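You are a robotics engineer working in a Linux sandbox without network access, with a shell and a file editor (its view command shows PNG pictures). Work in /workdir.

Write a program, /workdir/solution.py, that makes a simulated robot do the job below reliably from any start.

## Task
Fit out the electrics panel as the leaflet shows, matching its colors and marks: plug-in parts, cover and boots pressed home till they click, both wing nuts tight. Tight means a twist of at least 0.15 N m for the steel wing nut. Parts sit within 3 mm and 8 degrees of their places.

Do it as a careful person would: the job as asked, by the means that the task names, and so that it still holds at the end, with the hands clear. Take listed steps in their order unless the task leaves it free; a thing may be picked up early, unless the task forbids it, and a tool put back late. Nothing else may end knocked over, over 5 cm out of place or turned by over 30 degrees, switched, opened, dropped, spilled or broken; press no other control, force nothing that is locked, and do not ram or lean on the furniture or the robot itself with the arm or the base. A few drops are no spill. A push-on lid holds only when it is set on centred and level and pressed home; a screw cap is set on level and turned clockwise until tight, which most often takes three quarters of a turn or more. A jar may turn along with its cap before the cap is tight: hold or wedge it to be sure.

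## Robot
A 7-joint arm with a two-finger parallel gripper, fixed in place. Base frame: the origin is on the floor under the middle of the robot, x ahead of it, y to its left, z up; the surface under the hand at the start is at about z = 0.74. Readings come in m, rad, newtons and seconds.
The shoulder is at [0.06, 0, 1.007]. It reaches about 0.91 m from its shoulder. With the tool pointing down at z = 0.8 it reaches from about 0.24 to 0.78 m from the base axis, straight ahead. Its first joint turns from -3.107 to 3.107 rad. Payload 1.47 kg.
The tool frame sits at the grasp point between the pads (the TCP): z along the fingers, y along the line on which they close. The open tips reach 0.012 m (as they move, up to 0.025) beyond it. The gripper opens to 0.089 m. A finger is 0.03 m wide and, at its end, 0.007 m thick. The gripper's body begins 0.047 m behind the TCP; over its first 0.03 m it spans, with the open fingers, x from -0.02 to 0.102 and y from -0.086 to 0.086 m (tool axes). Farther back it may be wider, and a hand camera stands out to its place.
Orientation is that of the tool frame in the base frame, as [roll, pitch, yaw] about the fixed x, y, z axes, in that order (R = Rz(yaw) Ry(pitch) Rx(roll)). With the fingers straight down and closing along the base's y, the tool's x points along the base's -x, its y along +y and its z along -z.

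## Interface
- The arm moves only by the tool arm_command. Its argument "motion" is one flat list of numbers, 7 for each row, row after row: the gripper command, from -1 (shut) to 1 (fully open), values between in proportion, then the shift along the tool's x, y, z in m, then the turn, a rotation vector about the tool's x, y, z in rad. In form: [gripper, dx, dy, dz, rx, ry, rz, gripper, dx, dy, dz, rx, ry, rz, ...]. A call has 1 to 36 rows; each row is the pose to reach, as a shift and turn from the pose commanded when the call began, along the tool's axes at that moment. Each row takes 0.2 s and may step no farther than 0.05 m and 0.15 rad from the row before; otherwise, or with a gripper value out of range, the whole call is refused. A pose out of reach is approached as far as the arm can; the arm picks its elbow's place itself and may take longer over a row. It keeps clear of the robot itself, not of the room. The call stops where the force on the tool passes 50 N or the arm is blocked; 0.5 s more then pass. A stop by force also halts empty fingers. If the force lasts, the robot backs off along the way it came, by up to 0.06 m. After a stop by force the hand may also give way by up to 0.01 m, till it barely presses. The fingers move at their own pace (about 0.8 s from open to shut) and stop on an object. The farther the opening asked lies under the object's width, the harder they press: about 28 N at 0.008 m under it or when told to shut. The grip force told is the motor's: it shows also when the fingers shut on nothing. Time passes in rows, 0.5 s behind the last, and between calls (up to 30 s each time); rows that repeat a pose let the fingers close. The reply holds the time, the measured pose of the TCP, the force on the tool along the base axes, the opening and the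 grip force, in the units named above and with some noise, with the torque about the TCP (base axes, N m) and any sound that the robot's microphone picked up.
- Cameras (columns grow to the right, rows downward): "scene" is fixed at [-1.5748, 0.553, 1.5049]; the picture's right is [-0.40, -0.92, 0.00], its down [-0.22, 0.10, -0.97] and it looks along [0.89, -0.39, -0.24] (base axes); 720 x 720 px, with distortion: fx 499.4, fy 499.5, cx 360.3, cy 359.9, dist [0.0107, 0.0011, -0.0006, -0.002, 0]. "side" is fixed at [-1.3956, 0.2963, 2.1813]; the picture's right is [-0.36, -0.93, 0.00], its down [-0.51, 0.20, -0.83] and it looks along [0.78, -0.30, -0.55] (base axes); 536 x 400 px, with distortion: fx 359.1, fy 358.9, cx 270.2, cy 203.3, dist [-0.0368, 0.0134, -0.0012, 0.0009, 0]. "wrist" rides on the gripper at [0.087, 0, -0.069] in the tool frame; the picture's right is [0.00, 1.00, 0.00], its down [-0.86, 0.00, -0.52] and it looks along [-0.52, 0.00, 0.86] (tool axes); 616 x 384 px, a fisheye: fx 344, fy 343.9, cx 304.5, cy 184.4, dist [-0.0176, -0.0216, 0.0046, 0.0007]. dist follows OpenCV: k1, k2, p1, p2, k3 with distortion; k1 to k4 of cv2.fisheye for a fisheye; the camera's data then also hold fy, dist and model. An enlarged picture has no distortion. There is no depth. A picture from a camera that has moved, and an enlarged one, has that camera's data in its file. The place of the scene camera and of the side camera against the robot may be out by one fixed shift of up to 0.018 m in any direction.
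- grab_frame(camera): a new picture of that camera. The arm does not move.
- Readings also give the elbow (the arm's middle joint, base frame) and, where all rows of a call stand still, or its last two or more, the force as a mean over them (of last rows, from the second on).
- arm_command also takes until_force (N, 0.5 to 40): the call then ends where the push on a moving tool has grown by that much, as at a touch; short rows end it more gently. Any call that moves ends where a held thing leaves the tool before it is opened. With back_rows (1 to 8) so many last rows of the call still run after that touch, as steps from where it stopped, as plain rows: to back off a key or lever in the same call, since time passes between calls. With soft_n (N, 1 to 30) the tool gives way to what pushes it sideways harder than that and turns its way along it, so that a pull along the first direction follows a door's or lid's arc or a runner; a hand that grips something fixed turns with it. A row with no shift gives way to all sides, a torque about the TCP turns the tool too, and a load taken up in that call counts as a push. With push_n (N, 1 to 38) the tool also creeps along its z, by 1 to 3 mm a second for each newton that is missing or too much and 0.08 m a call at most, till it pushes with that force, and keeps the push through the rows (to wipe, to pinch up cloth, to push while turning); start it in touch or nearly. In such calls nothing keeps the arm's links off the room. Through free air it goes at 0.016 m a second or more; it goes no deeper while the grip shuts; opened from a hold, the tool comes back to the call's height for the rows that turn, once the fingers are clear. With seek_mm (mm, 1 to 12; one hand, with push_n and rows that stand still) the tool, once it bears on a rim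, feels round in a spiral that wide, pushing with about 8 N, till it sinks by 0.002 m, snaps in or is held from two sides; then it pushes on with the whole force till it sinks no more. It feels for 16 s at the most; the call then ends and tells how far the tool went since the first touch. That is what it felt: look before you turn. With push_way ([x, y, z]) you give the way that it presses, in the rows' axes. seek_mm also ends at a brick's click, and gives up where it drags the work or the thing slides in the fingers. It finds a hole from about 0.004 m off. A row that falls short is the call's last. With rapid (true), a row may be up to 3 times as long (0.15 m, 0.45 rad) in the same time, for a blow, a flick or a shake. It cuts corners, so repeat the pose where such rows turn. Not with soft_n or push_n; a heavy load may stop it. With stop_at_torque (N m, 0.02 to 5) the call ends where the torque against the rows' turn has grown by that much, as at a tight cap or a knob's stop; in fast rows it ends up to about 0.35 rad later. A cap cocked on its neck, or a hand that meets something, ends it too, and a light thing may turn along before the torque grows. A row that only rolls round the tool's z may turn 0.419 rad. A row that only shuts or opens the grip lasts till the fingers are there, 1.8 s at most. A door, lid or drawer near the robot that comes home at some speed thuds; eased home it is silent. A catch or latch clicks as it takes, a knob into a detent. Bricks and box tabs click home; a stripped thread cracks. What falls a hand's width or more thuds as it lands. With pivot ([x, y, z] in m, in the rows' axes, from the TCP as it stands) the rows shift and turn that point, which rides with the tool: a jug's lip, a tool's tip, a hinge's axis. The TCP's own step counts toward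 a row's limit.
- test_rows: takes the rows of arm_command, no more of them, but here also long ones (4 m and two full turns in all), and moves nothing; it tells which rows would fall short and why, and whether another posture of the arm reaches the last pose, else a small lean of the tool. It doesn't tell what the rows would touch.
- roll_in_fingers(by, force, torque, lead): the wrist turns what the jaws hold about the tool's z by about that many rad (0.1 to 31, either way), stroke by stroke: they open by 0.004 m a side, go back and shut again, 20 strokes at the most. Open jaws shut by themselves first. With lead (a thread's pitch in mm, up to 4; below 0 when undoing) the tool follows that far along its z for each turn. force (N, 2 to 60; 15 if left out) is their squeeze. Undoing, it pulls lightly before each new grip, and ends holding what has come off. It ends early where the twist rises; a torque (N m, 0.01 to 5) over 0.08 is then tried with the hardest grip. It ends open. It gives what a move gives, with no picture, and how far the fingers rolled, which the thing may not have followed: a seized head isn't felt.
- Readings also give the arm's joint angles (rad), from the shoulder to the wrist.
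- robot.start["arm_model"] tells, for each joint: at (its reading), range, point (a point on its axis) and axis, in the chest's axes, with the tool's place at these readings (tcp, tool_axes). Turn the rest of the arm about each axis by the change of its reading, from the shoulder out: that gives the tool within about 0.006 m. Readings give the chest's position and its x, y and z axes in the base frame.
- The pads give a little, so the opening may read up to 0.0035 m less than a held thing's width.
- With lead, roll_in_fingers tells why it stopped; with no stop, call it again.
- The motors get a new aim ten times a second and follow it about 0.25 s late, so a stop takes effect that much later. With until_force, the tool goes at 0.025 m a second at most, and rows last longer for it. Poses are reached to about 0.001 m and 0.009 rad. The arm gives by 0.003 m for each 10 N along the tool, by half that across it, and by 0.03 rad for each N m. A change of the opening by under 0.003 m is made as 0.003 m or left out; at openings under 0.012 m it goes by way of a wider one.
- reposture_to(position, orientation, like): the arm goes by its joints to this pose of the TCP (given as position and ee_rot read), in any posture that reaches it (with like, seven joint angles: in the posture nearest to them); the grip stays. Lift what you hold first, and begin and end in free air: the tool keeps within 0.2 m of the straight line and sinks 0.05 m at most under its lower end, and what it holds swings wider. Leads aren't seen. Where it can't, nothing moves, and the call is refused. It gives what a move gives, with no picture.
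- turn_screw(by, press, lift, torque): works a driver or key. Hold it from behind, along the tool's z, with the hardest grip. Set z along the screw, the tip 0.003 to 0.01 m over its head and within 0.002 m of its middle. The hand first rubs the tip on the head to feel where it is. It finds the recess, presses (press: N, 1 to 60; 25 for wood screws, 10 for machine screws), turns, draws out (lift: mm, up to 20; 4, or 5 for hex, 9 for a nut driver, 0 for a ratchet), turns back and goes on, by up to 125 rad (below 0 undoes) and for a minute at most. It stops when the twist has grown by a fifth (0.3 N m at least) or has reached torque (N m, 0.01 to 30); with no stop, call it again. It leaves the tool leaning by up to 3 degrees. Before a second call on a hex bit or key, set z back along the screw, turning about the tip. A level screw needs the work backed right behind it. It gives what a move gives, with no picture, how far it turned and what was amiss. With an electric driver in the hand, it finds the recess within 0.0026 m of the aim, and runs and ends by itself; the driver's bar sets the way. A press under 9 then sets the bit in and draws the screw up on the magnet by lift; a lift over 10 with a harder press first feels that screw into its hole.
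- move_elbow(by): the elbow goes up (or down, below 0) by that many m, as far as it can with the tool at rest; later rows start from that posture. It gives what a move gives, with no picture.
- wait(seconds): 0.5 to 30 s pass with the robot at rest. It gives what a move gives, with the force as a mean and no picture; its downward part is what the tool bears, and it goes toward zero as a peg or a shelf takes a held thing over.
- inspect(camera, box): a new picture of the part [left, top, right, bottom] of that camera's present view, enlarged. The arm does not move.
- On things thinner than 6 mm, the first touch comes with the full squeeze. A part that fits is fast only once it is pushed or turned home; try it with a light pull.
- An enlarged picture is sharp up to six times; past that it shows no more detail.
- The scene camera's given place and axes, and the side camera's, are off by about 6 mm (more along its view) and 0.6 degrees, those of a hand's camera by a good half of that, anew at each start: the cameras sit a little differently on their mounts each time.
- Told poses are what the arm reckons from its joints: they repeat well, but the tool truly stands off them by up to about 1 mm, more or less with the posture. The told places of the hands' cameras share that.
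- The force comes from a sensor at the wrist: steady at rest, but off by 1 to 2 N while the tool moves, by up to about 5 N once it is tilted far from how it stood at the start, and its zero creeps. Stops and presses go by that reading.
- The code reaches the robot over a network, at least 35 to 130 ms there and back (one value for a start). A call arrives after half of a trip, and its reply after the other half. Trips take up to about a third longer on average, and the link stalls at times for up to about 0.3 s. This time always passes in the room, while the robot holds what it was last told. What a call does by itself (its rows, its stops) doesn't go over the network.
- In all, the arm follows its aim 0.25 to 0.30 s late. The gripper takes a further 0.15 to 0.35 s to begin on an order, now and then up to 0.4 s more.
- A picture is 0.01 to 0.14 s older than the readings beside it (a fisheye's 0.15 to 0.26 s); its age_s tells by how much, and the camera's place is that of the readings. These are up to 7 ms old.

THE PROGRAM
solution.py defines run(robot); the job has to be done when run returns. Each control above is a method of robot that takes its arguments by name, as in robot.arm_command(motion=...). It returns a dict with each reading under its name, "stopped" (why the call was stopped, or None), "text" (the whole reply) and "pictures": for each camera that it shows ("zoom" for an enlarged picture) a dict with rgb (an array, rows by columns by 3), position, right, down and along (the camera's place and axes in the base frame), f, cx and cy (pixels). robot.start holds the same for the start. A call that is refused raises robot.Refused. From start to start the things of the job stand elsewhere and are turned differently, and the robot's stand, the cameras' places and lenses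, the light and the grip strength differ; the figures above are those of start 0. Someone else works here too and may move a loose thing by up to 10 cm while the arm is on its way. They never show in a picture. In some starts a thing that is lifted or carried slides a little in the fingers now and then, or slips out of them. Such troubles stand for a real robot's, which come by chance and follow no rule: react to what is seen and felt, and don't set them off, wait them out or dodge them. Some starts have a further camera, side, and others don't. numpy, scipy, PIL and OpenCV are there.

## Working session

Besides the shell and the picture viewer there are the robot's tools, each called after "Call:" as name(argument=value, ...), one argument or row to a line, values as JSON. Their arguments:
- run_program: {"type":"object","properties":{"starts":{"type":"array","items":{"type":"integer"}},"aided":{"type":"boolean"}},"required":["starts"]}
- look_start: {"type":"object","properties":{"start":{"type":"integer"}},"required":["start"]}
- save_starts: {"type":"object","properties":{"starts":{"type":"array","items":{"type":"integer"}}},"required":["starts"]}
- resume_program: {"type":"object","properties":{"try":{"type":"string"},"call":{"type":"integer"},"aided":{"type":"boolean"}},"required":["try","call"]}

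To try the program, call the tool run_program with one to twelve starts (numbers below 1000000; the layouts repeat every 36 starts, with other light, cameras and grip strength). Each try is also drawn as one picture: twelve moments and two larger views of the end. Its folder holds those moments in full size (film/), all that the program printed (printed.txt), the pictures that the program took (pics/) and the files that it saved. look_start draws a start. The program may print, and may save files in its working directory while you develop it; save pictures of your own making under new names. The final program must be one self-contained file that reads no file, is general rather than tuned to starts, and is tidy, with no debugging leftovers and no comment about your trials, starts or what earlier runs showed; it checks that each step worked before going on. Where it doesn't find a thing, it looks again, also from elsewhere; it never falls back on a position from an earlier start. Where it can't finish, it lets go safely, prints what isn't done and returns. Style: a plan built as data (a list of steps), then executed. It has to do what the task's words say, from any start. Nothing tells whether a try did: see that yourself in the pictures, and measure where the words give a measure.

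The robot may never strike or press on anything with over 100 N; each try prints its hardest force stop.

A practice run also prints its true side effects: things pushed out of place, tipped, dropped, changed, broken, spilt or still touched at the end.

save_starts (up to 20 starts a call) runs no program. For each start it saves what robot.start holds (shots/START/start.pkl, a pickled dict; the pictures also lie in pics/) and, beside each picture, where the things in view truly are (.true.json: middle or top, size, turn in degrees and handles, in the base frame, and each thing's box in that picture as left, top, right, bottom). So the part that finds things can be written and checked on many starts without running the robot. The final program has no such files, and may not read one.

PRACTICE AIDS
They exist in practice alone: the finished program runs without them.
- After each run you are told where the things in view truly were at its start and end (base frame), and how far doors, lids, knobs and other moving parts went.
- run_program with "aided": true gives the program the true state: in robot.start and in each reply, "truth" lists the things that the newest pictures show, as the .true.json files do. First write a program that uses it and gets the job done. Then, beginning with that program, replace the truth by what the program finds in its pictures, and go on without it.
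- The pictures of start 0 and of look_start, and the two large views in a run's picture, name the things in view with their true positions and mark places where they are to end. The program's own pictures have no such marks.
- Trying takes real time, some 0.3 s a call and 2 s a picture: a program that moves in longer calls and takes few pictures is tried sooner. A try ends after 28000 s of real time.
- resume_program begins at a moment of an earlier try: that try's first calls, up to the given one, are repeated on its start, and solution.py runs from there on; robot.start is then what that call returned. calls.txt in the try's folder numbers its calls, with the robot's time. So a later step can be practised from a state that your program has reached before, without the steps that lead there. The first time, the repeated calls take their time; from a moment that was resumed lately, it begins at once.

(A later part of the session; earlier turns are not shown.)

```bash
cd /workdir; cat src/55_planner.py src/60_hands.py
```

```text
# ---------------------------------------------------------------- choosing grips

PLAY, RELEASE, HOVER = 4.5, 3.5, 35.0


@functools.lru_cache(maxsize=64)
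def jaw_boxes(width, play):
    """The room that the hand takes while it shuts on a part or lets go of it."""
    return joined([hand_boxes(width), hand_boxes(width + 2 * play)])


def way_up(T):
    """The way up that keeps within the plane of the pads."""
    return unit(Z - T[2, 1] * T[:3, 1])


class Spot:
    """A pose of a part, and how well the hand gets at it there with each grip."""

    def __init__(self, chain, kind, pose, obstacles, play, anchor):
        self.chain, self.pose, self.obstacles, self.play, self.anchor = chain, pose, obstacles, play, anchor
        self.grips, costs, axes = kind.grips
        upward = pose[2, :3] @ axes
        lean, roll = np.arccos(np.clip(-upward[:, 2], -1, 1)) / DEG, np.arcsin(np.clip(abs(upward[:, 1]), 0, 1)) / DEG
        sight = np.arcsin(upward @ unit((87, 0, -90))) / DEG
        self.effort = costs / 2 + (lean / 55) ** 2 + (roll / 18) ** 2 + (np.maximum(30 - sight, 0) / 22) ** 2
        self.effort[(lean > 76) | (roll > 28) | (sight < 8)] = np.inf
        self.tightness = functools.lru_cache(maxsize=None)(self._tightness)
        self.reaches = functools.lru_cache(maxsize=None)(self._reaches)

    def _tightness(self, index):
        grip = self.grips[index]
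        T = self.pose @ grip.base
        room = clearance(moved(jaw_boxes(grip.width, self.play), T), self.obstacles, grip.shifts[0] @ T[:3, :3].T)
        return np.where(room > 0.4, 1 / (np.abs(room) + 0.5) - 0.22, np.inf)

    def _reaches(self, index, offset):
        T = self.pose @ self.grips[index].base @ shift(self.grips[index].shifts[0][offset])
        return self.chain.reaches(T, shift(1.3 * HOVER * way_up(T)) @ T)


Move = collections.namedtuple('Move', 'cost hold width spot')
Drag = collections.namedtuple('Drag', 'hand gap way')
NO_MOVE = Move(np.inf, None, None, None)


def link(start, ends, bound=np.inf):
    """The best hold that serves both where a part lies and at one of the spots where it is wanted."""
    best = NO_MOVE._replace(cost=bound)
    efforts = np.array([start.effort + end.effort for end in ends])
    for which, index in zip(*np.unravel_index(np.argsort(efforts, axis=None), efforts.shape)):
        if efforts[which, index] >= best.cost:
            break
        grip, end = start.grips[index], ends[which]
        shifts, poorness = grip.shifts
        if not len(shifts) or np.isinf(end.tightness(index)).all():
            continue
        costs = efforts[which, index] + poorness + start.tightness(index) + end.tightness(index)
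        offset = costs.argmin()
        if costs[offset] < best.cost and start.reaches(index, offset) and end.reaches(index, offset):
            best = Move(costs[offset], grip.base @ shift(shifts[offset]), grip.width, end)
    return best if best.spot else NO_MOVE


class Planner:
    """Finds the next move of a part toward its place, by way of halts where one grip won't do."""

    def __init__(self, bench):
        self.bench = bench

    def spots(self, thing, poses, play=PLAY, anchor=None):
        obstacles = self.bench.obstacles(thing)
        return [Spot(self.bench.arm.chain, thing.kind, T, obstacles, play, anchor) for T in poses]

    def seats(self, thing, pose, anchor):
        """The spots at which a part is let go in its seat; some parts need their firm grip there."""
        kind = thing.kind
        spots = self.spots(thing, kind.twins(pose)[:8], RELEASE, anchor)
        for spot in spots if kind.firm else ():
            spot.effort[[grip.width != kind.firm or grip.turn != 0 for grip in spot.grips]] = np.inf
        return spots

    def vacant(self, thing, T, *without):
        """Whether nothing is in the way of a part at this pose."""
        boxes = moved(thing.shape.cases, T)
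        return all(clearance(boxes, moved(other.shape.cases, other.pose), horizon=9)[0] > (-0.6 if other.fixed else 8)
                   for other in self.bench.known(thing, *without))

    def laid(self, thing, places, anchor=None, rests=None):
        """Spots at which a part lies steadily at these places."""
        kind = thing.kind
        poses = [place @ T for place in places for rest in rests or kind.rests[:kind.steady] for T in kind.twins(rest)[:2]]
        return self.spots(thing, [T for T in poses if self.vacant(thing, T)], anchor=anchor)

    def tops(self, names, turns=12):
        """Places on top of fitted parts."""
        return [other.pose @ shift(other.shape.hull[:, 2].max() * Z) @ spin(2 * np.pi * k / turns * Z)
                for other in self.bench.known() if other.fixed and other.name in names for k in range(turns)]

    def corners(self):
        """Places where a fuse lies across a corner, so that the fingers can reach below it."""
        blocks = [(self.bench.panel.pose @ shift(-62, -59.5, DECK), 27.7, 117)]
        blocks += [(place, 49, 77) for place in self.tops(['ignition unit'], 1)]
        return [T @ shift(x, y, 0) @ spin(heading(np.sign([-y, x])) * Z) @ shift(0, 9.4, 0)
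                for T, length, width in blocks for x, y in rectangle(0, 0, length, width)]

    def clearings(self, thing, count=3):
        """Places on the table with the most room round them."""
        bench = self.bench
        points = [carry(bench.panel.pose, (x, y, 0)) for x in range(-140, 141, 20) for y in range(-420, 421, 20)]
        points = np.array([(x, y, bench.table()) for x, y, _ in points if 350 < np.hypot(x, y) < 660])
        probe = (np.array([[0, 0, 50.0]]), np.eye(3)[None], np.array([[1, 1, 48.0]]))
        room, places = clearance(probe, bench.clutter(thing), points, horizon=200.0), []
        for _ in range(count):
            point = points[room.argmax()]
            places += [shift(point) @ spin(k * 30 * DEG * Z) for k in range(12)]
            room[np.linalg.norm(points - point, axis=1) < 120] = 0
        return places

    def perches(self, thing):
        """Raised spots at which a small part can be taken with a leaning hand."""
        if thing.name.endswith('fuse'):
            places = self.corners()
        else:
            places = self.tops(['relay', 'ignition unit'] if thing.name == 'wing nut' else ['ignition unit'])
        return self.laid(thing, places if thing.shape.radius < 35 else [], self.bench.panel)

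    def floors(self, thing):
        return self.laid(thing, self.clearings(thing))

    def stands(self, thing):
        """Spots at which a part stands upright, ready for its firm grip."""
        if thing.name == 'wing nut':
            return self.laid(thing, self.tops(['relay', 'ignition unit']), self.bench.panel, UPRIGHT)[::2]
        rack = self.bench.named('rack')
        poses = [T for k in range(6) for T in thing.kind.twins(rack.pose @ shift(0, 30 * (k - 2.5), RACK_TOP))]
        return self.spots(thing, [T for T in poses if self.vacant(thing, T, rack)], anchor=rack)

    def toward(self, thing, start, goals):
        """The move to one of the goals, or to a halt from which the next move gets there."""
        best = link(start, goals)
        cost = best.cost
        for halts in (self.perches, self.floors) if cost > 4.5 else ():
            rough = [((start.effort + halt.effort).min() + min((halt.effort + goal.effort).min() for goal in goals), halt)
                     for halt in halts(thing)]
            for least, halt in sorted(rough, key=lambda item: item[0]):
                if least + 2 >= cost:
                    break
                first = link(start, [halt], cost - 2)
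                total = 2 + first.cost + (link(halt, goals, cost - 2 - first.cost).cost if first.spot else 0)
                if total < cost:
                    best, cost = first, total
            if best.spot:
                break
        return best

    def next_move(self, thing, goals):
        start, = self.spots(thing, [thing.pose])
        move = link(start, goals) if thing.kind.firm else self.toward(thing, start, goals)
        if thing.kind.firm and not move.spot:
            onward = [(link(stand, goals).cost, stand) for stand in self.stands(thing)]
            for cost, stand in onward:
                stand.effort += cost - min(cost for cost, _ in onward) if cost < np.inf else cost
            move = self.toward(thing, start, [stand for _, stand in onward]) if onward else move
        return move if move.spot else self.aside(thing)

    def aside(self, thing):
        """The move to a clearing or, where the jaws can't take a part safely, a drag to where they can."""
        start, = self.spots(thing, [thing.pose])
        move = link(start, self.floors(thing), 7.0)
        move = move if move.spot else next(self.drags(thing), None) or link(start, self.floors(thing))
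        if move is NO_MOVE:
            raise Trouble(f'there is no way to grip the {thing.name}')
        return move

    def drags(self, thing):
        """Ways to slide a part into the open under a fingertip: short and free ones first, or those that lay it flat."""
        bench, obstacles = self.bench, self.bench.obstacles(thing)
        foot, ahead = carry(thing.pose, thing.shape.hull)[:, 2].min(), heading(bench.panel.pose[:3, 0])
        centres, axes, halves = moved(thing.shape.cases, thing.pose)
        core, ways = (centres, axes, np.maximum(halves - 2.2, 0.1)), []
        for length, angle in itertools.product((20, 35, 50, 70, 95, 125), range(0, 360, 15)):
            way = length * level(ahead + angle * DEG)
            room = clearance(core, obstacles, np.linspace(0 * way, way, length // 4)).min()
            end = np.r_[(thing.middle() + way)[:2], bench.floor(thing, thing.middle() + way)]
            toppling = abs(unit(way) @ thing.pose[:3, 1]) * bool(thing.kind.firm)
            if room > -2.2 and end[2] < foot + 3:
                ways.append((30 * min(room, 1) + 40 * toppling - 10 * (foot - end[2]) - length, way, end))
        for _, way, end in ranked(ways):
            spot, = self.spots(thing, [frame(level(heading(thing.pose[:3, 0])), Z, end) @ thing.kind.rests[0]], PLAY + 2)
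            if link(spot, [spot], 2.0).spot:
                yield from self.fingerings(thing, way, obstacles)

    def fingerings(self, thing, way, obstacles):
        """Poses of the hand with one fingertip, or both shut, on top of a part and room to go a way."""
        hull = carry(thing.pose, thing.shape.hull)
        top = hull[hull[:, 2] > hull[:, 2].max() - 1].mean(0) - unit(way) * np.ptp(hull @ unit(way)) / 8
        faces = [heading(self.bench.panel.pose[:3, 0]) + k * np.pi / 2 for k in range(4)] + [heading(top)]
        path = np.linspace(0 * way, way, 2 + int(np.linalg.norm(way) / 6))
        for lean, gap, face, finger in itertools.product((0, 20, 35, 50), (0, 42, 62, 88), faces, (1, -1)):
            T = hand_pose(top, face, lean * DEG) @ shift(14 * bool(lean), finger * (gap / 2 + 3) * bool(gap), -fingertip(gap))
            offsets = np.array([(x, y, 0) for x in ((0,) if lean else (0, 9, -9)) for y in (0, 2, -2, 4, -4)]) @ T[:3, :3].T
            room = clearance(moved(hand_boxes(gap), T), obstacles, (offsets[:, None] + path).reshape(-1, 3), 2.5)
            room = room.reshape(len(offsets), -1).min(1)
            T = shift(offsets[room.argmax()]) @ T
            if room.max() > 1.2 and self.bench.arm.chain.reaches(T, raised(T, HOVER), shift(way) @ T):
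                yield Drag(T, gap, way)


# ---------------------------------------------------------------- handling

MOST_PUSH = 45.0
PROBES = [(0, 0), (1.3, 0), (-1.3, 0), (0, 1.3), (0, -1.3), (2.4, 0.8), (-2.4, -0.8), (2.4, -0.8), (-2.4, 0.8)]


class Hands:
    """Takes parts, puts them down and presses them home."""

    def __init__(self, bench, planner):
        self.bench, self.planner, self.arm = bench, planner, bench.arm
        self.load = self.seating = self.width = self.posture = None

    def take(self, thing, move):
        """Grips a part and lifts it."""
        arm, bench = self.arm, self.bench
        goal = thing.pose @ move.hold
        up = way_up(goal)
        arm.grip(move.width + 2 * PLAY)
        arm.travel(shift(HOVER * up) @ goal, bench.obstacles())
        view, others = bench.view(thing.middle(), thing.shape.radius + 6), bench.others(thing)
        poses = [fit(thing.shape, T, [view], (2, 2, 0.05, 0.2, 0.2, 3), (3, 2, 1, 0.6, 0.4), others)
                 for T in (thing.pose, align(thing.kind, thing.pose, view, 5, others))]
        merit, pose = ranked((rating(thing.kind, T, [view], others), T) for T in poses)[0]
        if merit < 0.7 * thing.enough:
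            thing.lose()
            raise Trouble(f'the {thing.name} is not where it was')
        thing.pose, goal = pose, pose @ move.hold
        arm.line(shift((HOVER - 8) * up) @ goal)
        if arm.touch(goal, 6, step=5) > 2.5:
            raise Trouble(f'something is in the way of the fingers at the {thing.name}')
        arm.grip(move.width - 10)
        self.load, self.width, self.posture = thing, move.width, arm.aim
        self.seating = self.centred(inverse(arm.pose) @ pose, move.hold)
        thing.lose()
        thing.handled, thing.enough = True, LIKELY
        arm.line(shift(HOVER * up) @ arm.aim, step=12)
        self.feel()

    @staticmethod
    def centred(seating, hold):
        """A part's pose in the hand once the jaws have squared it up."""
        off = seating @ hold
        return shift(off[:3, 3] * (1, 0, 1)) @ spin(rotvec(off)[1] * Y) @ inverse(hold)

    def holding(self):
        return max(self.width - 4, 1.2) < self.arm.gap < self.width + 2

    def feel(self):
        if not self.holding():
            raise Trouble(f'the {self.load.name} is not in the fingers')

    def sight(self, view, others):
        """Measures the held part anew: it sits as it was gripped, unless the view clearly shows that it has slid."""
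        arm, kind = self.arm, KINDS.get(f'squeezed {self.load.name}', self.load.kind)
        pose, jaws = arm.pose @ self.seating, arm.pose[:3, 1]
        middle = carry(pose, kind.shape.middle)
        for shape, T in others:
            if np.linalg.norm(carry(T, shape.middle) - middle) < shape.radius + 120:
                view.discount(shape, T, [(kind.shape, pose), *[other for other in others if other[1] is not T]])
        across = unit(cross(jaws, middle - view.eye))
        axes = frame(across, cross(across, jaws))[:3, :3]
        poses = [fit(kind.shape, pose, [view], (0.5, 0.3, 0.03, 0.4, 0.15, 0.4), (1.5, 1, 0.6, 0.4, 0.3), others, axes)]
        for slide, turn in itertools.product((-6, -3, 0, 3, 6), (-12, 0, 12)):
            start = shift(middle + slide * across) @ spin(turn * DEG * jaws) @ shift(-middle) @ pose
            poses.append(fit(kind.shape, start, [view], (3, 0.3, 2, 0.4, 8, 0.4), (2.5, 1.6, 1, 0.6, 0.4, 0.3), others, axes))
        merits = np.array([rating(kind, T, [view], others, 0.2) for T in poses])
        merits[0] *= 1.4
        if merits.max() < 0.15:
            raise Trouble(f'the {self.load.name} cannot be made out in the fingers')
        self.seating = inverse(arm.pose) @ poses[merits.argmax()]

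    def carry_to(self, target):
        self.arm.travel(target @ inverse(self.seating), self.bench.obstacles(), [moved(self.load.shape.cases, self.seating)])
        self.feel()

    def bring(self, target, height, anchor):
        """Carries the part to above a pose, measures it and what it is to go on, and gives the pose as seen from there."""
        arm, bench, thing = self.arm, self.bench, self.load
        self.carry_to(raised(target, height))
        site = carry(target, thing.shape.middle)
        views = [bench.view([site + height * Z, site], thing.shape.radius + 4)]
        if self.width != thing.kind.firm:
            self.sight(views[0], bench.others())
        if anchor is None:
            return target
        views.append(bench.view(site, 70))
        others = bench.others(anchor) + [(thing.shape, arm.pose @ self.seating)]
        seen = fit(anchor.shape, anchor.pose, views, (1, 1, 0.08, 0.05, 0.05, 0.15), (2, 1.4, 1, 0.6, 0.4, 0.3), others)
        if rating(anchor.kind, seen, views, others) < 0.25 and not anchor.fixed:
            anchor.lose()
            raise Trouble(f'the {anchor.name} is not where it was')
        return seen @ inverse(anchor.pose) @ target

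    def lower(self, target, start, end, force):
        """Lowers the part from one height above a pose toward another; tells at which height it met resistance."""
        self.arm.line(raised(target, start) @ inverse(self.seating))
        height = end + self.arm.touch(raised(target, end) @ inverse(self.seating), force, 1.0 + force / 6)
        self.feel()
        return height

    def enter(self, seat, anchor, depth, inside, end, force):
        """Leads the part into a seat that begins `depth` above home, feeling round till it is below `inside`."""
        seen, self.arm.sounds = self.bring(seat, depth + 9, anchor), []
        camera = spin(heading(self.arm.camera()[:3, 3] - seen[:3, 3]) * Z)
        for x, y in PROBES:
            height = self.lower(shift(carry(camera, (x, y, 0))) @ seen, depth + 3, end, force)
            if height < inside:
                return seen
            self.arm.line(raised(self.arm.aim, depth + 7 - height))
        raise Trouble(f'the {self.load.name} does not go in')

    def release(self, play):
        arm, thing = self.arm, self.load
        thing.pose, self.load = arm.pose @ self.seating, None
        arm.grip(self.width + 2 * play)
        arm.line(shift(HOVER * way_up(arm.aim)) @ arm.aim, step=12)

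    def lay(self, spot):
        """Puts the part down at a halt."""
        thing = self.load
        if spot.anchor is not None and spot.anchor.name == 'rack':
            self.enter(spot.pose, spot.anchor, 6.6, 3.5, -1.5, 3)
        elif self.lower(self.bring(spot.pose, 14, spot.anchor), 4, -2, 3) > 3:
            raise Trouble(f'something is in the way of the {thing.name}')
        self.release(PLAY)
        thing.pose = spot.pose

    def drag(self, thing, move):
        """Slides a part along under a fingertip."""
        arm = self.arm
        arm.grip(move.gap)
        arm.travel(raised(move.hand, HOVER), self.bench.obstacles())
        arm.line(raised(move.hand, 9))
        if 0.5 < arm.touch(raised(move.hand, -5), 3) < 10:
            arm.line(raised(arm.aim, -1.8))
            arm.touch(shift(move.way) @ arm.aim, 15, step=5)
            thing.pose = shift(move.way) @ thing.pose
        arm.line(raised(arm.aim, HOVER), step=12)

    def relocate(self, thing, move):
        """Brings a part to a halt, and finds out how it has come to lie there."""
        if isinstance(move, Drag):
            self.drag(thing, move)
        else:
            self.take(thing, move)
            self.lay(move.spot)
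        self.bench.locate(thing)

    def press(self, thing, seat):
        """Presses on the top of a part with shut fingers; tells whether it clicked or lies at home."""
        arm, bench = self.arm, self.bench
        top, obstacles = carry(seat, thing.shape.hull[:, 2].max() * Z), bench.obstacles(thing)
        goals = [hand_pose(top + fingertip(2) * Z, heading(seat[:3, 0]) + k * np.pi / 2, lean * DEG)
                 for lean in (0, 10, -10) for k in range(4)]
        goal = next((T for T in goals if clearance(moved(hand_boxes(2), T), obstacles)[0] > 2
                     and arm.chain.reaches(raised(T, HOVER), T)), None)
        if goal is None:
            raise Trouble(f'there is no way to press the {thing.name}')
        arm.grip(0)
        arm.travel(raised(goal, 24), bench.obstacles())
        arm.line(raised(goal, 16))
        proud = arm.touch(raised(goal, -3), 4) - 3
        if not -2 < proud < 10:
            raise Trouble(f'the {thing.name} does not stand in its seat')
        clicked = arm.push(goal[2, 3] - 2.5, MOST_PUSH)
        arm.line(raised(goal, HOVER))
        return clicked or proud < 1

    def recover(self):
        """Gets the hand empty and clear of things."""
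        arm, thing = self.arm, self.load
        arm.aim = arm.pose
        if thing is not None and thing.fixed:
            return self.release(RELEASE)
        if thing is not None:
            thing.haunts.insert(0, arm.pose[:3, 3])
        if arm.pose[2, 3] < self.bench.table() + 170:
            arm.line(shift(HOVER * way_up(arm.aim)) @ arm.aim, step=12)
        if thing is not None and arm.gripping():
            self.set_aside()
        self.load = None

    def set_aside(self):
        """Puts down whatever is in the fingers, where there is room."""
        arm, thing = self.arm, self.load
        for place in self.planner.clearings(thing):
            pose = spin(heading(place[:3, 0]) * Z) @ self.posture @ self.seating
            hull = carry(pose, thing.shape.hull)
            target = shift(place[:3, 3] - np.r_[hull[:, :2].mean(0), hull[:, 2].min()]) @ pose
            hand = raised(target, 25) @ inverse(self.seating)
            if arm.chain.reaches(hand) and clearance(moved(hand_boxes(89), hand), self.bench.obstacles())[0] > 3:
                try:
                    arm.travel(hand, self.bench.obstacles(), [moved(thing.shape.cases, self.seating, 5.0)])
                except Trouble:
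                    continue
                break
        if arm.gripping():
            arm.touch(raised(arm.aim, self.bench.table() - arm.aim[2, 3]), 4, step=3)
        self.width = arm.gap
        self.release(PLAY)
        thing.lose()
```

```bash
cd /workdir; cat src/65_wrench.py src/70_plan.py; cat xr.py; cat mk.py; cat ed.py; cat ev.sh
```

```text
PITCH, STROKE_END = 1 / (2 * np.pi), 2.6
NUT_HOLD = frame(X, -Z, (0, 0, 11 + fingertip(2.9)))


class Wrench:
    """Turns a wing nut that the fingers hold by its wings."""

    def __init__(self, hands):
        self.hands, self.arm = hands, hands.arm

    def wound_back(self, poses, hold):
        """That pose of the nut at which the wrist has most room to go clockwise."""
        postures = [self.arm.chain.solve(T @ hold) for T in poses]
        return poses[np.argmin([np.inf if q is None else (q[6] + STROKE_END) % (2 * np.pi) for q in postures])]

    def grasp(self, nut):
        """Takes hold of a nut that is on its rod."""
        arm, hands = self.arm, self.hands
        goal = self.wound_back(nut.kind.twins(nut.pose), NUT_HOLD) @ NUT_HOLD
        arm.grip(16)
        arm.travel(raised(goal, HOVER), hands.bench.obstacles())
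        arm.line(raised(goal, 12))
        if arm.touch(goal, 6, step=4) > 2.5:
            raise Trouble('something is in the way of the fingers at the wing nut')
        arm.grip(0)
        hands.load, hands.width, hands.seating = nut, nut.kind.firm, inverse(NUT_HOLD)
        hands.feel()

    def room(self):
        """How far the wrist may still turn, after a new grip if it is near its end."""
        arm, hands = self.arm, self.hands
        if arm.joints[6] > STROKE_END - 0.8:
            axis = ((arm.aim + arm.pose) / 2 @ hands.seating)[:2, 3]
            arm.grip(46)
            arm.line(frame(arm.aim[:3, 0], -Z, np.r_[axis, (arm.aim @ hands.seating)[2, 3]] + NUT_HOLD[:3, 3]))
            hands.seating = inverse(NUT_HOLD)
            if not arm.twist(-np.pi, 0, 0.35, 0.4):
                raise Trouble('the open fingers have caught on something')
            arm.grip(0)
            hands.feel()
        return STROKE_END - arm.joints[6]

    def start(self):
        """Turns the nut that rests on its rod until a light pull shows that the thread has taken it."""
        arm = self.arm
        start, angle = raised(arm.aim, -1.5), STROKE_END - arm.joints[6]
        for _ in range(3):
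            arm.rest()
            zero = arm.force[2]
            arm.line(start)
            if not arm.twist(angle, PITCH * angle, 0.25, 0.25):
                raise Trouble('the wing nut binds on its rod')
            arm.line(raised(arm.aim, 3.2), rest=3)
            self.hands.feel()
            if arm.force[2] - zero < -2:
                return arm.line(raised(arm.aim, -1.7))
            arm.line(raised(arm.aim, 3))
            arm.twist(-angle, 0, 0.3, 0.25)
        raise Trouble('the wing nut does not take its thread')

    def run_down(self, height):
        """Spins the nut down its rod to a height."""
        angle = ((self.arm.aim @ self.hands.seating)[2, 3] - height) / PITCH
        while angle > 0.1:
            stroke = min(angle, self.room())
            if not self.arm.twist(stroke, PITCH * stroke, 0.26, 0.25):
                return
            angle -= stroke

    def tighten(self, torque):
        """Turns the nut slowly until, at rest, it bears this twist."""
        arm = self.arm
        for _ in range(16):
            stroke = self.room()
            arm.rest()
            if arm.torque[2] < torque / 2 and arm.twist(stroke, PITCH * stroke, 0.07, torque / 2):
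                continue
            for _ in range(8):
                arm.line(arm.aim @ spin(0.05 * Z), rest=2)
                if arm.torque[2] > torque:
                    return
        raise Trouble('the wing nut does not come tight')


# ---------------------------------------------------------------- the job

# Parts that lie on or against the panel are moved off it while it is still bare.
Clear = collections.namedtuple('Clear', 'parts')
# A part's seat is given in the frame of what it goes on. It meets that `depth` above home, has surely
# entered below `inside`, and is let go no higher than `proud`.
Fit = collections.namedtuple('Fit', 'part on seat depth inside proud finish')
# A nut is turned until it bears the torque, then undone by an angle.
Tighten = collections.namedtuple('Tighten', 'part on seat torque undo')

FAR_ROD, NEAR_ROD = (70, 95, 103), (-70, 95, 103)
SMALL_PARTS = ['red boot', 'black boot', *[f'{colour} fuse' for colour in FUSES]]
PLAN = [
    Clear([*SMALL_PARTS, 'wing nut']),
    Fit('ignition unit', 'panel', (58, -59, DECK), 8, 7.5, 3, 'press'),
    *[Fit('relay', 'panel', (-6, 11 - 45 * k, DECK), 11, 9, 4, 'press') for k in range(3)],
    Fit('flasher', 'panel', (-6, -124, DECK), 11, 9, 4, 'press'),
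    *[Fit(f'{colour} fuse', 'panel', (-62, -12 - 19 * k, DECK), 6.6, 8, 0, 'push') for k, colour in enumerate(FUSES)],
    Fit('cover', 'panel', (-62, -59.5, 17), 21, 7, 1, 'press'),
    Fit('pad', 'panel', (0, 95, 6), 15.5, 10, 7, 'set'),
    Fit('battery', 'panel', (0, 95, 12), 9.5, 4, -1, 'set'),
    Fit('bar', 'panel', (0, 95, 97), 14, 4, 0, 'set'),
    # One nut alone would tip the bar, so both are run down first and then tightened in turn.
    Fit('wing nut', 'panel', FAR_ROD, 8, 7.2, 0, 'screw'),
    Fit('wing nut', 'panel', NEAR_ROD, 8, 7.2, 0, 'screw'),
    Tighten('wing nut', 'panel', NEAR_ROD, 0.3, 1.5),
    *[Tighten('wing nut', 'panel', rod, 0.35, 0) for rod in (FAR_ROD, NEAR_ROD, FAR_ROD)],
    Fit('red boot', 'battery', (38, -18.8, 85), 8, 9, 0, 'push'),
    Fit('black boot', 'battery', (-38, -18.8, 85), 8, 9, 0, 'push'),
]
SEARCH_ORDER = [['pad', 'rack', 'battery'], ['bar', 'ignition unit'], ['cover', 'flasher'], ['cradle', *['relay'] * 3],
                SMALL_PARTS, ['wing nut'] * 2]
TRIES, HOPS = 8, 6


class Job:
    def __init__(self, robot):
        self.arm = Arm(robot)
        self.bench = Bench(self.arm)
        self.planner = Planner(self.bench)
        self.hands = Hands(self.bench, self.planner)
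        self.wrench = Wrench(self.hands)

    def persist(self, action, *arguments, tries=TRIES):
        """Does something, beginning anew with an empty hand each time it goes wrong."""
        for _ in range(tries):
            try:
                return action(*arguments)
            except Trouble as trouble:
                print(f'trying again: {trouble}')
                self.hands.recover()
        raise Trouble(f'it went wrong {tries} times')

    def prepare(self):
        self.bench.find_panel()
        self.bench.calibrate()
        self.bench.survey(SEARCH_ORDER)

    def crowds(self, thing):
        """Whether a part lies on the panel, or so near that fitted parts would bar the way to it."""
        x, y, _ = carry(inverse(self.bench.panel.pose), thing.middle())
        return abs(x) < (135 if y > 30 else 112) and -163 < y < 180

    def clear(self, thing):
        self.bench.locate(thing)
        for _ in range(HOPS):
            if not self.crowds(thing):
                return
            self.hands.relocate(thing, self.planner.aside(thing))

    def seat(self, step):
        return self.bench.named(step.on).pose @ shift(step.seat)

    def height(self, thing, step):
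        """How high a part stands in its seat, or infinity if it is not in it."""
        offset = inverse(self.seat(step)) @ thing.pose
        turned = 0 if step.finish == 'screw' else min(np.linalg.norm(rotvec(T)) for T in thing.kind.twins(offset))
        square = np.hypot(*offset[:2, 3]) < 2.6 and offset[2, 2] > np.cos(8 * DEG) and turned < 9 * DEG
        return offset[2, 3] if square else np.inf

    def fetch(self, thing, step):
        """Gets a part into the hand, with a grip that serves to fit it; gives the seat that goes with this grip."""
        bench, planner, hands = self.bench, self.planner, self.hands
        for _ in range(HOPS):
            goals = planner.seats(thing, raised(self.seat(step), step.proud), bench.named(step.on))
            move = planner.next_move(thing, goals)
            if isinstance(move, Move) and move.spot in goals:
                hands.take(thing, move)
                return raised(move.spot.pose, -step.proud)
            hands.relocate(thing, move)
        raise Trouble(f'the {thing.name} does not come into the right grip')

    def insert(self, thing, step):
        """Leads a part into its seat and keeps hold of it; gives the seat as seen from there."""
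        seat = self.fetch(thing, step)
        if step.finish == 'screw':
            seat = self.wrench.wound_back([seat @ spin(k * 15 * DEG * Z) for k in range(24)], inverse(self.hands.seating))
        return self.hands.enter(seat, self.bench.named(step.on), step.depth, step.inside, step.proud, 8)

    def fit(self, thing, step):
        bench, hands, arm = self.bench, self.hands, self.arm
        if thing.fixed:
            return
        if thing.name.endswith('fuse'):
            bench.locate(bench.named('rack'))
        bench.locate(thing)
        seat, arm.sounds = self.seat(step), []
        if self.height(thing, step) > (2.5 if step.finish == 'set' else min(step.inside, step.depth)):
            seat = self.insert(thing, step)
        elif step.finish == 'screw':
            self.wrench.grasp(thing)
        if step.finish == 'screw':
            self.wrench.start()
            thing.fixed = True
            self.wrench.run_down(seat[2, 3] + 1.2)
            return hands.release(RELEASE)
        if hands.load and step.finish == 'push':
            arm.push(arm.pose[2, 3] - 3.5, MOST_PUSH)
        if hands.load:
            hands.release(RELEASE)
        thing.pose = seat
        if step.finish == 'set':
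            home = bench.examine(thing) > SURE and abs(self.height(thing, step)) < 2.5
        else:
            home = arm.clicked() or hands.press(thing, seat)
        if not home:
            raise Trouble(f'the {thing.name} is not home')
        thing.fixed = True

    def tighten(self, step):
        nut = min((thing for thing in self.bench.known() if thing.name == step.part),
                  key=lambda thing: apart(thing.pose, self.seat(step))[0])
        self.wrench.grasp(nut)
        self.wrench.tighten(step.torque)
        if step.undo:
            self.arm.twist(-step.undo, -PITCH * step.undo, 0.2, 2.0)
        self.hands.release(RELEASE)

    def do(self, step):
        if isinstance(step, Clear):
            for thing in self.bench.known():
                if thing.name in step.parts and self.crowds(thing):
                    with contextlib.suppress(Trouble):
                        self.persist(self.clear, thing, tries=3)
            return
        if isinstance(step, Tighten):
            return self.persist(self.tighten, step)
        thing = next(thing for thing in self.bench.things if thing.name == step.part and not thing.fixed)
        self.persist(self.fit, thing, step)
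# dev harness: logging, overlays, snapshots
import pickle,time,base64,traceback,sys,resource
np.set_printoptions(precision=2,suppress=True,linewidth=200)
class Dev:
    calls=0; views=[]; n=0; job=None; t0=0; lines=[]; all={}
def log(*a):
    with open('log.txt','a') as f: f.write(' '.join(map(str,a))+'\n')
def show(T): return 'p%s r%s'%(T[:3,3].round(1),(Rotation.from_matrix(T[:3,:3]).as_euler('xyz')/DEG).round(1))
def local(T):
    P=Dev.job.bench.panel.pose
    return T if P is None else inverse(P)@T
def desc(T): return 'L%d%s'%(round(np.arccos(np.clip(-T[2,2],-1,1))/DEG),'u' if T[2,0]>0.02 else 'd' if T[2,0]<-0.02 else '')+(' R%d'%(np.arcsin(T[2,1])/DEG) if abs(T[2,1])>0.05 else '')
class Proxy:
    def __init__(s,robot,start): s.r=robot; s.Refused=robot.Refused; s.start=start
    def __getattr__(s,n):
        def f(**k):
            try: o=getattr(s.r,n)(**k)
            except s.Refused as e:
                log('   REFUSED',n,e,Dev.job.arm.joints.round(2),np.round(k.get('like',0),2)); raise
            Dev.calls+=1
            if n=='inspect':
                Dev.truth=o.get('truth')
                for t in Dev.truth or (): Dev.all[t['name'],tuple(t['centre'])]=t
            if n!='inspect' and (n!='wait' or 'heard' in o['text']) and Dev.job:
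                p=carry(local(np.eye(4)),np.array(o['position'])*1000); kk={a:b for a,b in k.items() if a not in('motion','position','orientation','like')}
                snd=' '.join(l for l in o['text'].split('\n') if l.startswith('heard'))
                log('   #%d t%.0f %s%s %s p%s F%s M%s g%.1f %s %s'%(Dev.calls,o['t'],n[:3],len(k.get('motion',()))//7 or '',kk or '',p.round(1),np.round(o['ft_force'],1),np.round(o['torque'],2),o['finger_gap']*1000,str(o['stopped'] or '').replace('the force on the tool changed by as much as was asked','FORCE').split('; the commanded')[0][:140],snd))
                with open('text.txt','a') as g: g.write('# %d %s\n'%(Dev.calls,o['text']))
            return o
        return f
_rating=rating
def rating(kind,T,views,others=(),play=0.8):
    m=_rating(kind,T,views,others,play)
    for v in views:
        fits=v.__dict__.setdefault('fits',{})
        if m>=fits.get(id(kind),(-1,))[0]: fits[id(kind)]=(m,kind,T,others)
    return m
_view=Bench.view
def view(self,points,margin):
    flush(True); v=_view(self,points,margin); v.no=Dev.calls; v.tool=self.arm.pose; v.gap=self.arm.gap; Dev.views.append(v); return v
Bench.view=view
def flush(dead=False):
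    names={id(k):n for n,k in KINDS.items()}; keep=[]
    for v in Dev.views:
        if dead and sys.getrefcount(v)>3: keep.append(v); continue
        im=np.ascontiguousarray(v.rgb.astype(np.uint8)[:,:,::-1]); tx=[]
        for m,kind,T,others in getattr(v,'fits',{}).values():
            p,px,n,o=v.edges(kind.shape,T,others); tx.append('%s %.2f'%(names[id(kind)][:9],m))
            for q,k in zip(px,o): cv2.circle(im,tuple(np.round(q*8).astype(int)),8,(255,0,255) if k else (0,255,0),-1,cv2.LINE_AA,3)
        im=im[::-1,::-1].copy(); cv2.putText(im,'; '.join(tx[:3]),(3,im.shape[0]-8),0,0.6,(0,255,255),2)
        cv2.imwrite('v%04d.jpg'%v.no,im,[cv2.IMWRITE_JPEG_QUALITY,90])
        pickle.dump(dict(rgb=v.rgb.astype(np.uint8),position=v.told[:3,3]/1000,right=v.told[:3,0],down=v.told[:3,1],along=v.told[:3,2],f=v.focal,cx=v.centre[0],cy=v.centre[1],tool=v.tool,gap=v.gap,fits=[(m,names[id(k)],T) for m,k,T,o in getattr(v,'fits',{}).values()]),open('v%04d.pkl'%v.no,'wb'))
    Dev.views=keep
def brief(x):
    if isinstance(x,Thing): return x.name+(' '+show(local(x.pose)) if x.pose is not None else '')
    if isinstance(x,Move): return 'move %.1f w%.0f -> %s %s'%(x.cost,x.width,desc(x.spot.pose@x.hold),show(local(x.spot.pose))) if x.spot else 'NO MOVE'
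    if isinstance(x,Drag): return 'drag %s %s g%d way %s'%(desc(x.hand),show(local(x.hand)),x.gap,(x.way@Dev.job.bench.panel.pose[:3,:3]).round())
    if isinstance(x,np.ndarray) and x.shape==(4,4): return show(local(x))
    if isinstance(x,(Fit,Tighten)): return x.part
    if isinstance(x,Spot): return 'spot'
    if isinstance(x,tuple): return '('+', '.join(map(brief,x))+')'
    if isinstance(x,list): return '[%d]'%len(x)
    if isinstance(x,(float,np.floating)): return '%.2f'%x
    return str(x)[:60]
NAMES={'battery pad':'pad','small battery':'battery','hold-down bar':'bar','steel wing nut':'wing nut','red terminal boot':'red boot','black terminal boot':'black boot','fuse cover':'cover','pad rest':'rest','unit rest':'cradle','fuse strip':'rack'}
def true(thing,T):
    m=carry(T,thing.shape.middle); c=[t for t in getattr(Dev,'truth',None) or () if NAMES.get(t['name'],t['name'])==thing.name]
    if not c: return ''
    t=min(c,key=lambda t:np.linalg.norm(np.array(t['centre'])*1000-m)); return 'TRUE%s tilt%s'%((np.array(t['centre'])*1000-m).round(1),t['tilt'])
def trace(cls,names):
    for n in names.split():
        if not hasattr(cls,n): continue
        def w(self,*a,_f=getattr(cls,n),_n=n,**k):
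            before=[x.name if isinstance(x,Thing) else '' for x in a[:1]]; h=Dev.job.hands; s0=h.seating; t=time.process_time()
            try: o=_f(self,*a,**k)
            except Trouble as e:
                log(_n,'TROUBLE',e); raise
            ex=''
            if _n=='examine': ex=show(local(a[0].pose))
            if _n=='take': ex='pick '+desc(Dev.job.arm.pose)
            if _n=='bring': c=a[0]; ex='in-hand change '+show(shift(carry(h.seating,h.load.shape.middle)-carry(s0,h.load.shape.middle))@spin(rotvec(h.seating@inverse(s0))))
            if _n=='bring': ex+=' '+true(h.load,Dev.job.arm.pose@h.seating)
            if _n=='examine': ex+=' '+true(a[0],a[0].pose)
            log('%s(%s) -> %s %s cpu%.1f'%(_n,', '.join(before),brief(o),ex,time.process_time()-t))
            if _n in('take','bring'): snapshot(_n)
            return o
        setattr(cls,n,w)
trace(Bench,'examine search overlook'); trace(Planner,'next_move aside'); trace(Hands,'take bring lower press recover drag'); trace(Wrench,'start tighten')
def snapshot(tag=''):
    j=Dev.job; a=j.arm; h=j.hands; flush()
    st={k:v for k,v in a.robot.start.items() if k!='pictures' and k!='truth'}
    st['pictures']={'wrist':dict(a.lens,rgb=None)}
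    pickle.dump(dict(start=st,mount=a.mount,opening=a.opening,aim=a.aim,tint=j.bench.tint,things=[(t.name,t.pose,t.fixed) for t in j.bench.things],calls=Dev.calls,
        hands=(j.bench.things.index(h.load) if h.load else None,h.seating,h.width),posture=h.posture,truth=Dev.all,handled=[t.handled for t in j.bench.things]),open('state%d.pkl'%Dev.calls,'wb'))
    if tag not in('take','bring'): log('=== snapshot',Dev.calls,tag,'t %.0f real %.0f cpu %.0f MB %.0f'%(a.reply['t'],time.time()-Dev.t0,time.process_time(),resource.getrusage(0).ru_maxrss/1e3))
def begin(robot):
    Dev.t0=time.time()
    if not STATE:
        Dev.job=Job(Proxy(robot,robot.start)); return Dev.job
    S=pickle.loads(base64.b64decode(STATE)); S['start']['pictures']['wrist']['rgb']=np.zeros((384,616,3),np.uint8)
    j=Dev.job=Job(Proxy(robot,S['start'])); a=j.arm; b=j.bench; Dev.calls=S['calls']
    a.read(robot.start); a.aim=S.get('aim',a.pose); a.mount,a.opening,b.tint=S['mount'],S['opening'],S['tint']
    b.things=[]
    for n,T,f in S['things']:
        t=Thing(n,T); t.fixed=t.handled=f; b.things.append(t)
    for t,f in zip(b.things,S.get('handled',())): t.handled=f; t.enough=LIKELY if f else SURE
    b.panel=b.things[0]; k,j.hands.seating,j.hands.width=S['hands']; j.hands.load=None if k is None else b.things[k]; j.hands.posture=S.get('posture')
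    return j
def run(robot):
    j=begin(robot)
    try: script(j)
    except Exception: log(traceback.format_exc())
    try: snapshot('end')
    except Exception: log(traceback.format_exc())
Job.persist.__kwdefaults__['tries']=4
def steps(j,ks):
    for k in ks:
        try: j.do(PLAN[k])
        except Trouble as e: log('STEP FAILED',k,PLAN[k][0],e); return
        snapshot('after step %d %s'%(k,PLAN[k][0]))
def prep(j):
    j.persist(j.prepare); snapshot('prepared'); Dev.truth=list(Dev.all.values()); log('    mount',show(j.arm.mount),show(j.bench.panel.pose))
    for t in j.bench.things: log('   ',brief(t),true(t,t.pose) if t.pose is not None else 'MISSING')
def whole(j):
    prep(j)
    steps(j,range(len(PLAN)))
def print(*a): log('PRINT',*a)
# mk.py "script body" [state.pkl]
import glob,sys,base64,textwrap
s=''.join(open(f).read() for f in sorted(glob.glob('/workdir/src/[0-9]*.py')))
st=base64.b64encode(open(sys.argv[2],'rb').read()).decode() if len(sys.argv)>2 else ''
body=open(sys.argv[1]).read() if sys.argv[1].endswith('.py') else sys.argv[1]
s+='\n\nSTATE=%r\n'%st+open('/workdir/xr.py').read()+'def script(j):\n    a,b,h=j.arm,j.bench,j.hands\n'+textwrap.indent(body,'    ')+'\n'
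open('/workdir/solution.py','w').write(s); compile(s,'solution.py','exec')
def sub(f,a,b,n=1):
    f=glob.glob('/workdir/src/%s*.py'%f)[0] if f.isdigit() else f
    s=open(f).read(); assert a in s,(f,a); open(f,'w').write(s.replace(a,b) if n==0 else s.replace(a,b,n))
def cut(f,a,b,new):
    f=glob.glob('/workdir/src/%s*.py'%f)[0] if f.isdigit() else f
    s=open(f).read(); i=s.index(a); k=s.index(b,i) if b else len(s); open(f,'w').write(s[:i]+new+s[k:])
import glob
#!/bin/bash
# ev.sh RUN [from] : events only
sed -n "/${2:-prepared}/,\$p" /workdir/runs/$1*/log.txt | grep -v -E '^(    |   #|PRINT)' | sed -E 's/ +/ /g; s/\[ /[/g; s/ cpu[0-9.]+//; s/-> None//' | cut -c1-${3:-150}
```

```bash
cd /workdir; ./ev.sh 048_start65 | tail -40; echo; ./ev.sh 048_start66 | tail -20; ls runs/048_start65 | tr '\n' ' ' | cut -c1-1500
```

```text
recover() 
examine(yellow fuse) -> 0.22 p[-108.3 -66.1 6.1] r[93.9 -19.4 3.8] TRUE[1.7 -3.1 -1.5] tilt89
search(yellow fuse) -> [13]
examine(yellow fuse) -> 0.51 p[-108.1 -69.4 5.2] r[89.5 -19. 4.1] TRUE[1.6 0.2 -0.9] tilt89
aside(yellow fuse) -> move 6.4 w19 -> L20d p[-58.6 -237.5 2.3] r[90.1 -0.1 -29.8]
take(yellow fuse)  pick L1
bring() -> p[-58.6 -237.5 2.3] r[90.1 -0.1 -29.8] in-hand change p[0.2 -0.1 0.1] r[-0. 0. 0.] TRUE[0.4 -0. -1.5] tilt89
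lower() -> 0.01
examine(yellow fuse) -> 0.70 p[-60. -236.8 2.3] r[90.1 -0.1 -31.6] TRUE[1.6 -0.7 -0.9] tilt90
examine(wing nut) -> 0.62 p[-59.7 166.4 6.5] r[90.1 -15.5 -111. ] TRUE[0.5 -0.4 -1.9] tilt90
aside(wing nut) -> drag L20u p[-42.9 170.4 39.2] r[179.9 -20. 90. ] g42 way [121. 32. 0.]
drag(wing nut) 
examine(wing nut) -> 0.00 p[60. 199. 6.8] r[90.1 -15.4 -110.9] TRUE[-104.3 -32.6 1.1] tilt0
search(wing nut) -> [10]
examine(wing nut) -> 0.45 p[-52.4 169.6 0. ] r[-0.1 0. 126.3] TRUE[0.4 -0.5 -0.8] tilt0
aside(wing nut) -> drag L0 p[-96.7 169.6 29. ] r[-179.9 0. -90. ] g88 way [-125. 0. -0.]
drag(wing nut) 
examine(wing nut) -> 0.00 p[-177. 170. -0.2] r[-0.1 0. 126.4] TRUE[52. 29.8 -3.8] tilt90
search(wing nut) -> [13]
examine(wing nut) -> 0.63 p[-64. 170.4 6.5] r[90.1 -15.7 -84.5] TRUE[0.3 -0.5 -1.9] tilt90
aside(wing nut) -> drag L0 p[-112.3 154.9 25. ] r[179.9 -0. 90. ] g88 way [-17. 30. -0.]
drag(wing nut) 
examine(wing nut) -> 0.09 p[-67. 194.9 6.5] r[90.1 5.6 -85.7] TRUE[3.2 -25.2 -1.9] tilt90
search(wing nut) -> [13]
examine(wing nut) -> 0.64 p[-65.1 170.7 6.5] r[90.1 -15.7 -85.3] TRUE[1.4 -1. -1.9] tilt90
aside(wing nut) -> drag L0 p[-115.5 155.4 25. ] r[179.9 -0. 90. ] g88 way [-17. 30. -0.]
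drag(wing nut) 
examine(wing nut) -> 0.09 p[-67.1 197.1 2.9] r[90.1 2.6 -82.9] TRUE[3.3 -25. 1.7] tilt90
search(wing nut) -> [13]
examine(wing nut) -> 0.65 p[-64.6 171.7 6.5] r[90.1 -15.7 -87.3] TRUE[0.9 -0.3 -1.9] tilt90
aside(wing nut) -> drag L0 p[-110.6 157.5 25. ] r[179.9 -0. 90. ] g88 way [-25. 25. -0.]
drag(wing nut) 
examine(wing nut) -> 0.09 p[-86.1 194.6 6.5] r[90.1 -1.6 -47.5] TRUE[11.1 -9.9 -1.9] tilt90
search(wing nut) -> [13]
examine(wing nut) -> 0.61 p[-73. 180.1 6.5] r[90.1 -14.2 -84.1] TRUE[0.3 -0.2 -1.9] tilt90
aside(wing nut) -> drag L0 p[-124.6 175.5 25. ] r[179.9 -0. 90. ] g88 way [-14. 14. -0.]
drag(wing nut) 
examine(wing nut) -> 0.59 p[-73. 180. 6.5] r[90.1 -15.7 -85.1] TRUE[0.3 -0.3 -1.9] tilt90
=== snapshot 423 after step 0 ['red boot', 'black boot', 'green fuse', 'red fuse', 'yellow fuse', 'beige fuse', 'blue fuse', 'white fuse', 'wing nut']
=== snapshot 423 end t 700 real 717 cpu 133 MB 327

examine(blue fuse) -> 0.75 p[-91.9 81.3 9. ] r[90.1 0.1 -92.5] TRUE[0.9 0.6 -0.6] tilt90
aside(blue fuse) -> move 1.7 w19 -> L10u p[118. 202. 3.1] r[90. -0.1 44.9]
take(blue fuse)  pick L10u
bring() -> p[118. 202. 3.1] r[90. -0.1 44.9] in-hand change p[1.2 -0. 1.2] r[-0. -1.9 0. ] TRUE[2.7 -0.5 -1.6] tilt88
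lower() -> 1.10
examine(blue fuse) -> 0.75 p[119.8 201.2 3.1] r[90. -0.1 44.7] TRUE[0.5 0.1 -0.2] tilt90
=== snapshot 169 after step 0 ['red boot', 'black boot', 'green fuse', 'red fuse', 'yellow fuse', 'beige fuse', 'blue fuse', 'white fuse', 'wing nut']
examine(cover) -> 0.74 p[221.8 -314.1 -0.4] r[-0. -0.1 62.5]
aside(cover) -> move 0.8 w34 -> L20u p[80. 400. 0.9] r[-0.1 -0. 134.9]
take(cover)  pick L20u
bring() -> p[80. 400. 0.9] r[-0.1 -0. 134.9] in-hand change p[0.9 0.1 1.8] r[0. 6. 0.1]
lower() -> 6.53
Traceback (most recent call last):
 File "solution.py", line 2193, in run
 File "solution.py", line 2215, in script
 File "solution.py", line 1789, in relocate
 File "solution.py", line 1767, in lay
<run_path>.Trouble: something is in the way of the cover

=== snapshot 196 end t 339 real 425 cpu 72 MB 329
calls.txt film film.png log.txt pics printed.txt solution.py state259.pkl state263.pkl state423.pkl state52.pkl state66.pkl text.txt v0003.jpg v0003.pkl v0006.jpg v0006.pkl v0009.jpg v0009.pkl v0012.jpg v0012.pkl v0015.jpg v0015.pkl v0019.jpg v0019.pkl v0022.jpg v0022.pkl v0025.jpg v0025.pkl v0028.jpg v0028.pkl v0031.jpg v0031.pkl v0034.jpg v0034.pkl v0037.jpg v0037.pkl v0040.jpg v0040.pkl v0043.jpg v0043.pkl v0046.jpg v0046.pkl v0049.jpg v0049.pkl v0052.jpg v0052.pkl v0055.jpg v0055.pkl v0058.jpg v0058.pkl v0062.jpg v0062.pkl v0074.jpg v0074.pkl v0077.jpg v0077.pkl v0080.jpg v0080.pkl v0083.jpg v0083.pkl v0086.jpg v0086.pkl v0089.jpg v0089.pkl v0092.jpg v0092.pkl v0095.jpg v0095.pkl v0098.jpg v0098.pkl v0101.jpg v0101.pkl v0104.jpg v0104.pkl v0107.jpg v0107.pkl v0110.jpg v0110.pkl v0113.jpg v0113.pkl v0116.jpg v0116.pkl v0119.jpg v0119.pkl v0122.jpg v0122.pkl v0125.jpg v0125.pkl v0128.jpg v0128.pkl v0131.jpg v0131.pkl v0134.jpg v0134.pkl v0137.jpg v0137.pkl v0141.jpg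 v0141.pkl v0144.jpg v0144.pkl v0147.jpg v0147.pkl v0150.jpg v0150.pkl v0153.jpg v0153.pkl v0156.jpg v0156.pkl v0160.jpg v0160.pkl v0163.jpg v0163.pkl v0167.jpg v0167.pkl v0170.jpg v0170.pkl v0173.jpg v0173.pkl v0176.jpg v0176.pkl v0179.jpg v0179.pkl v0182.jpg v0182.pkl v0185.jpg v0185.pkl v0188.jpg v0188.pkl v0191.jpg v0191.pkl v0194.jpg v0194.pkl v0197.jpg v0197.pkl v0200.jpg v0200.pkl v0203.jpg v0203.pkl v0206.jpg v0206.pkl v0209.jpg v0209.pkl v0212.jpg v0212.pkl v0215.jpg v0215.pkl v0218.jpg v0218.pkl v0221.j
```

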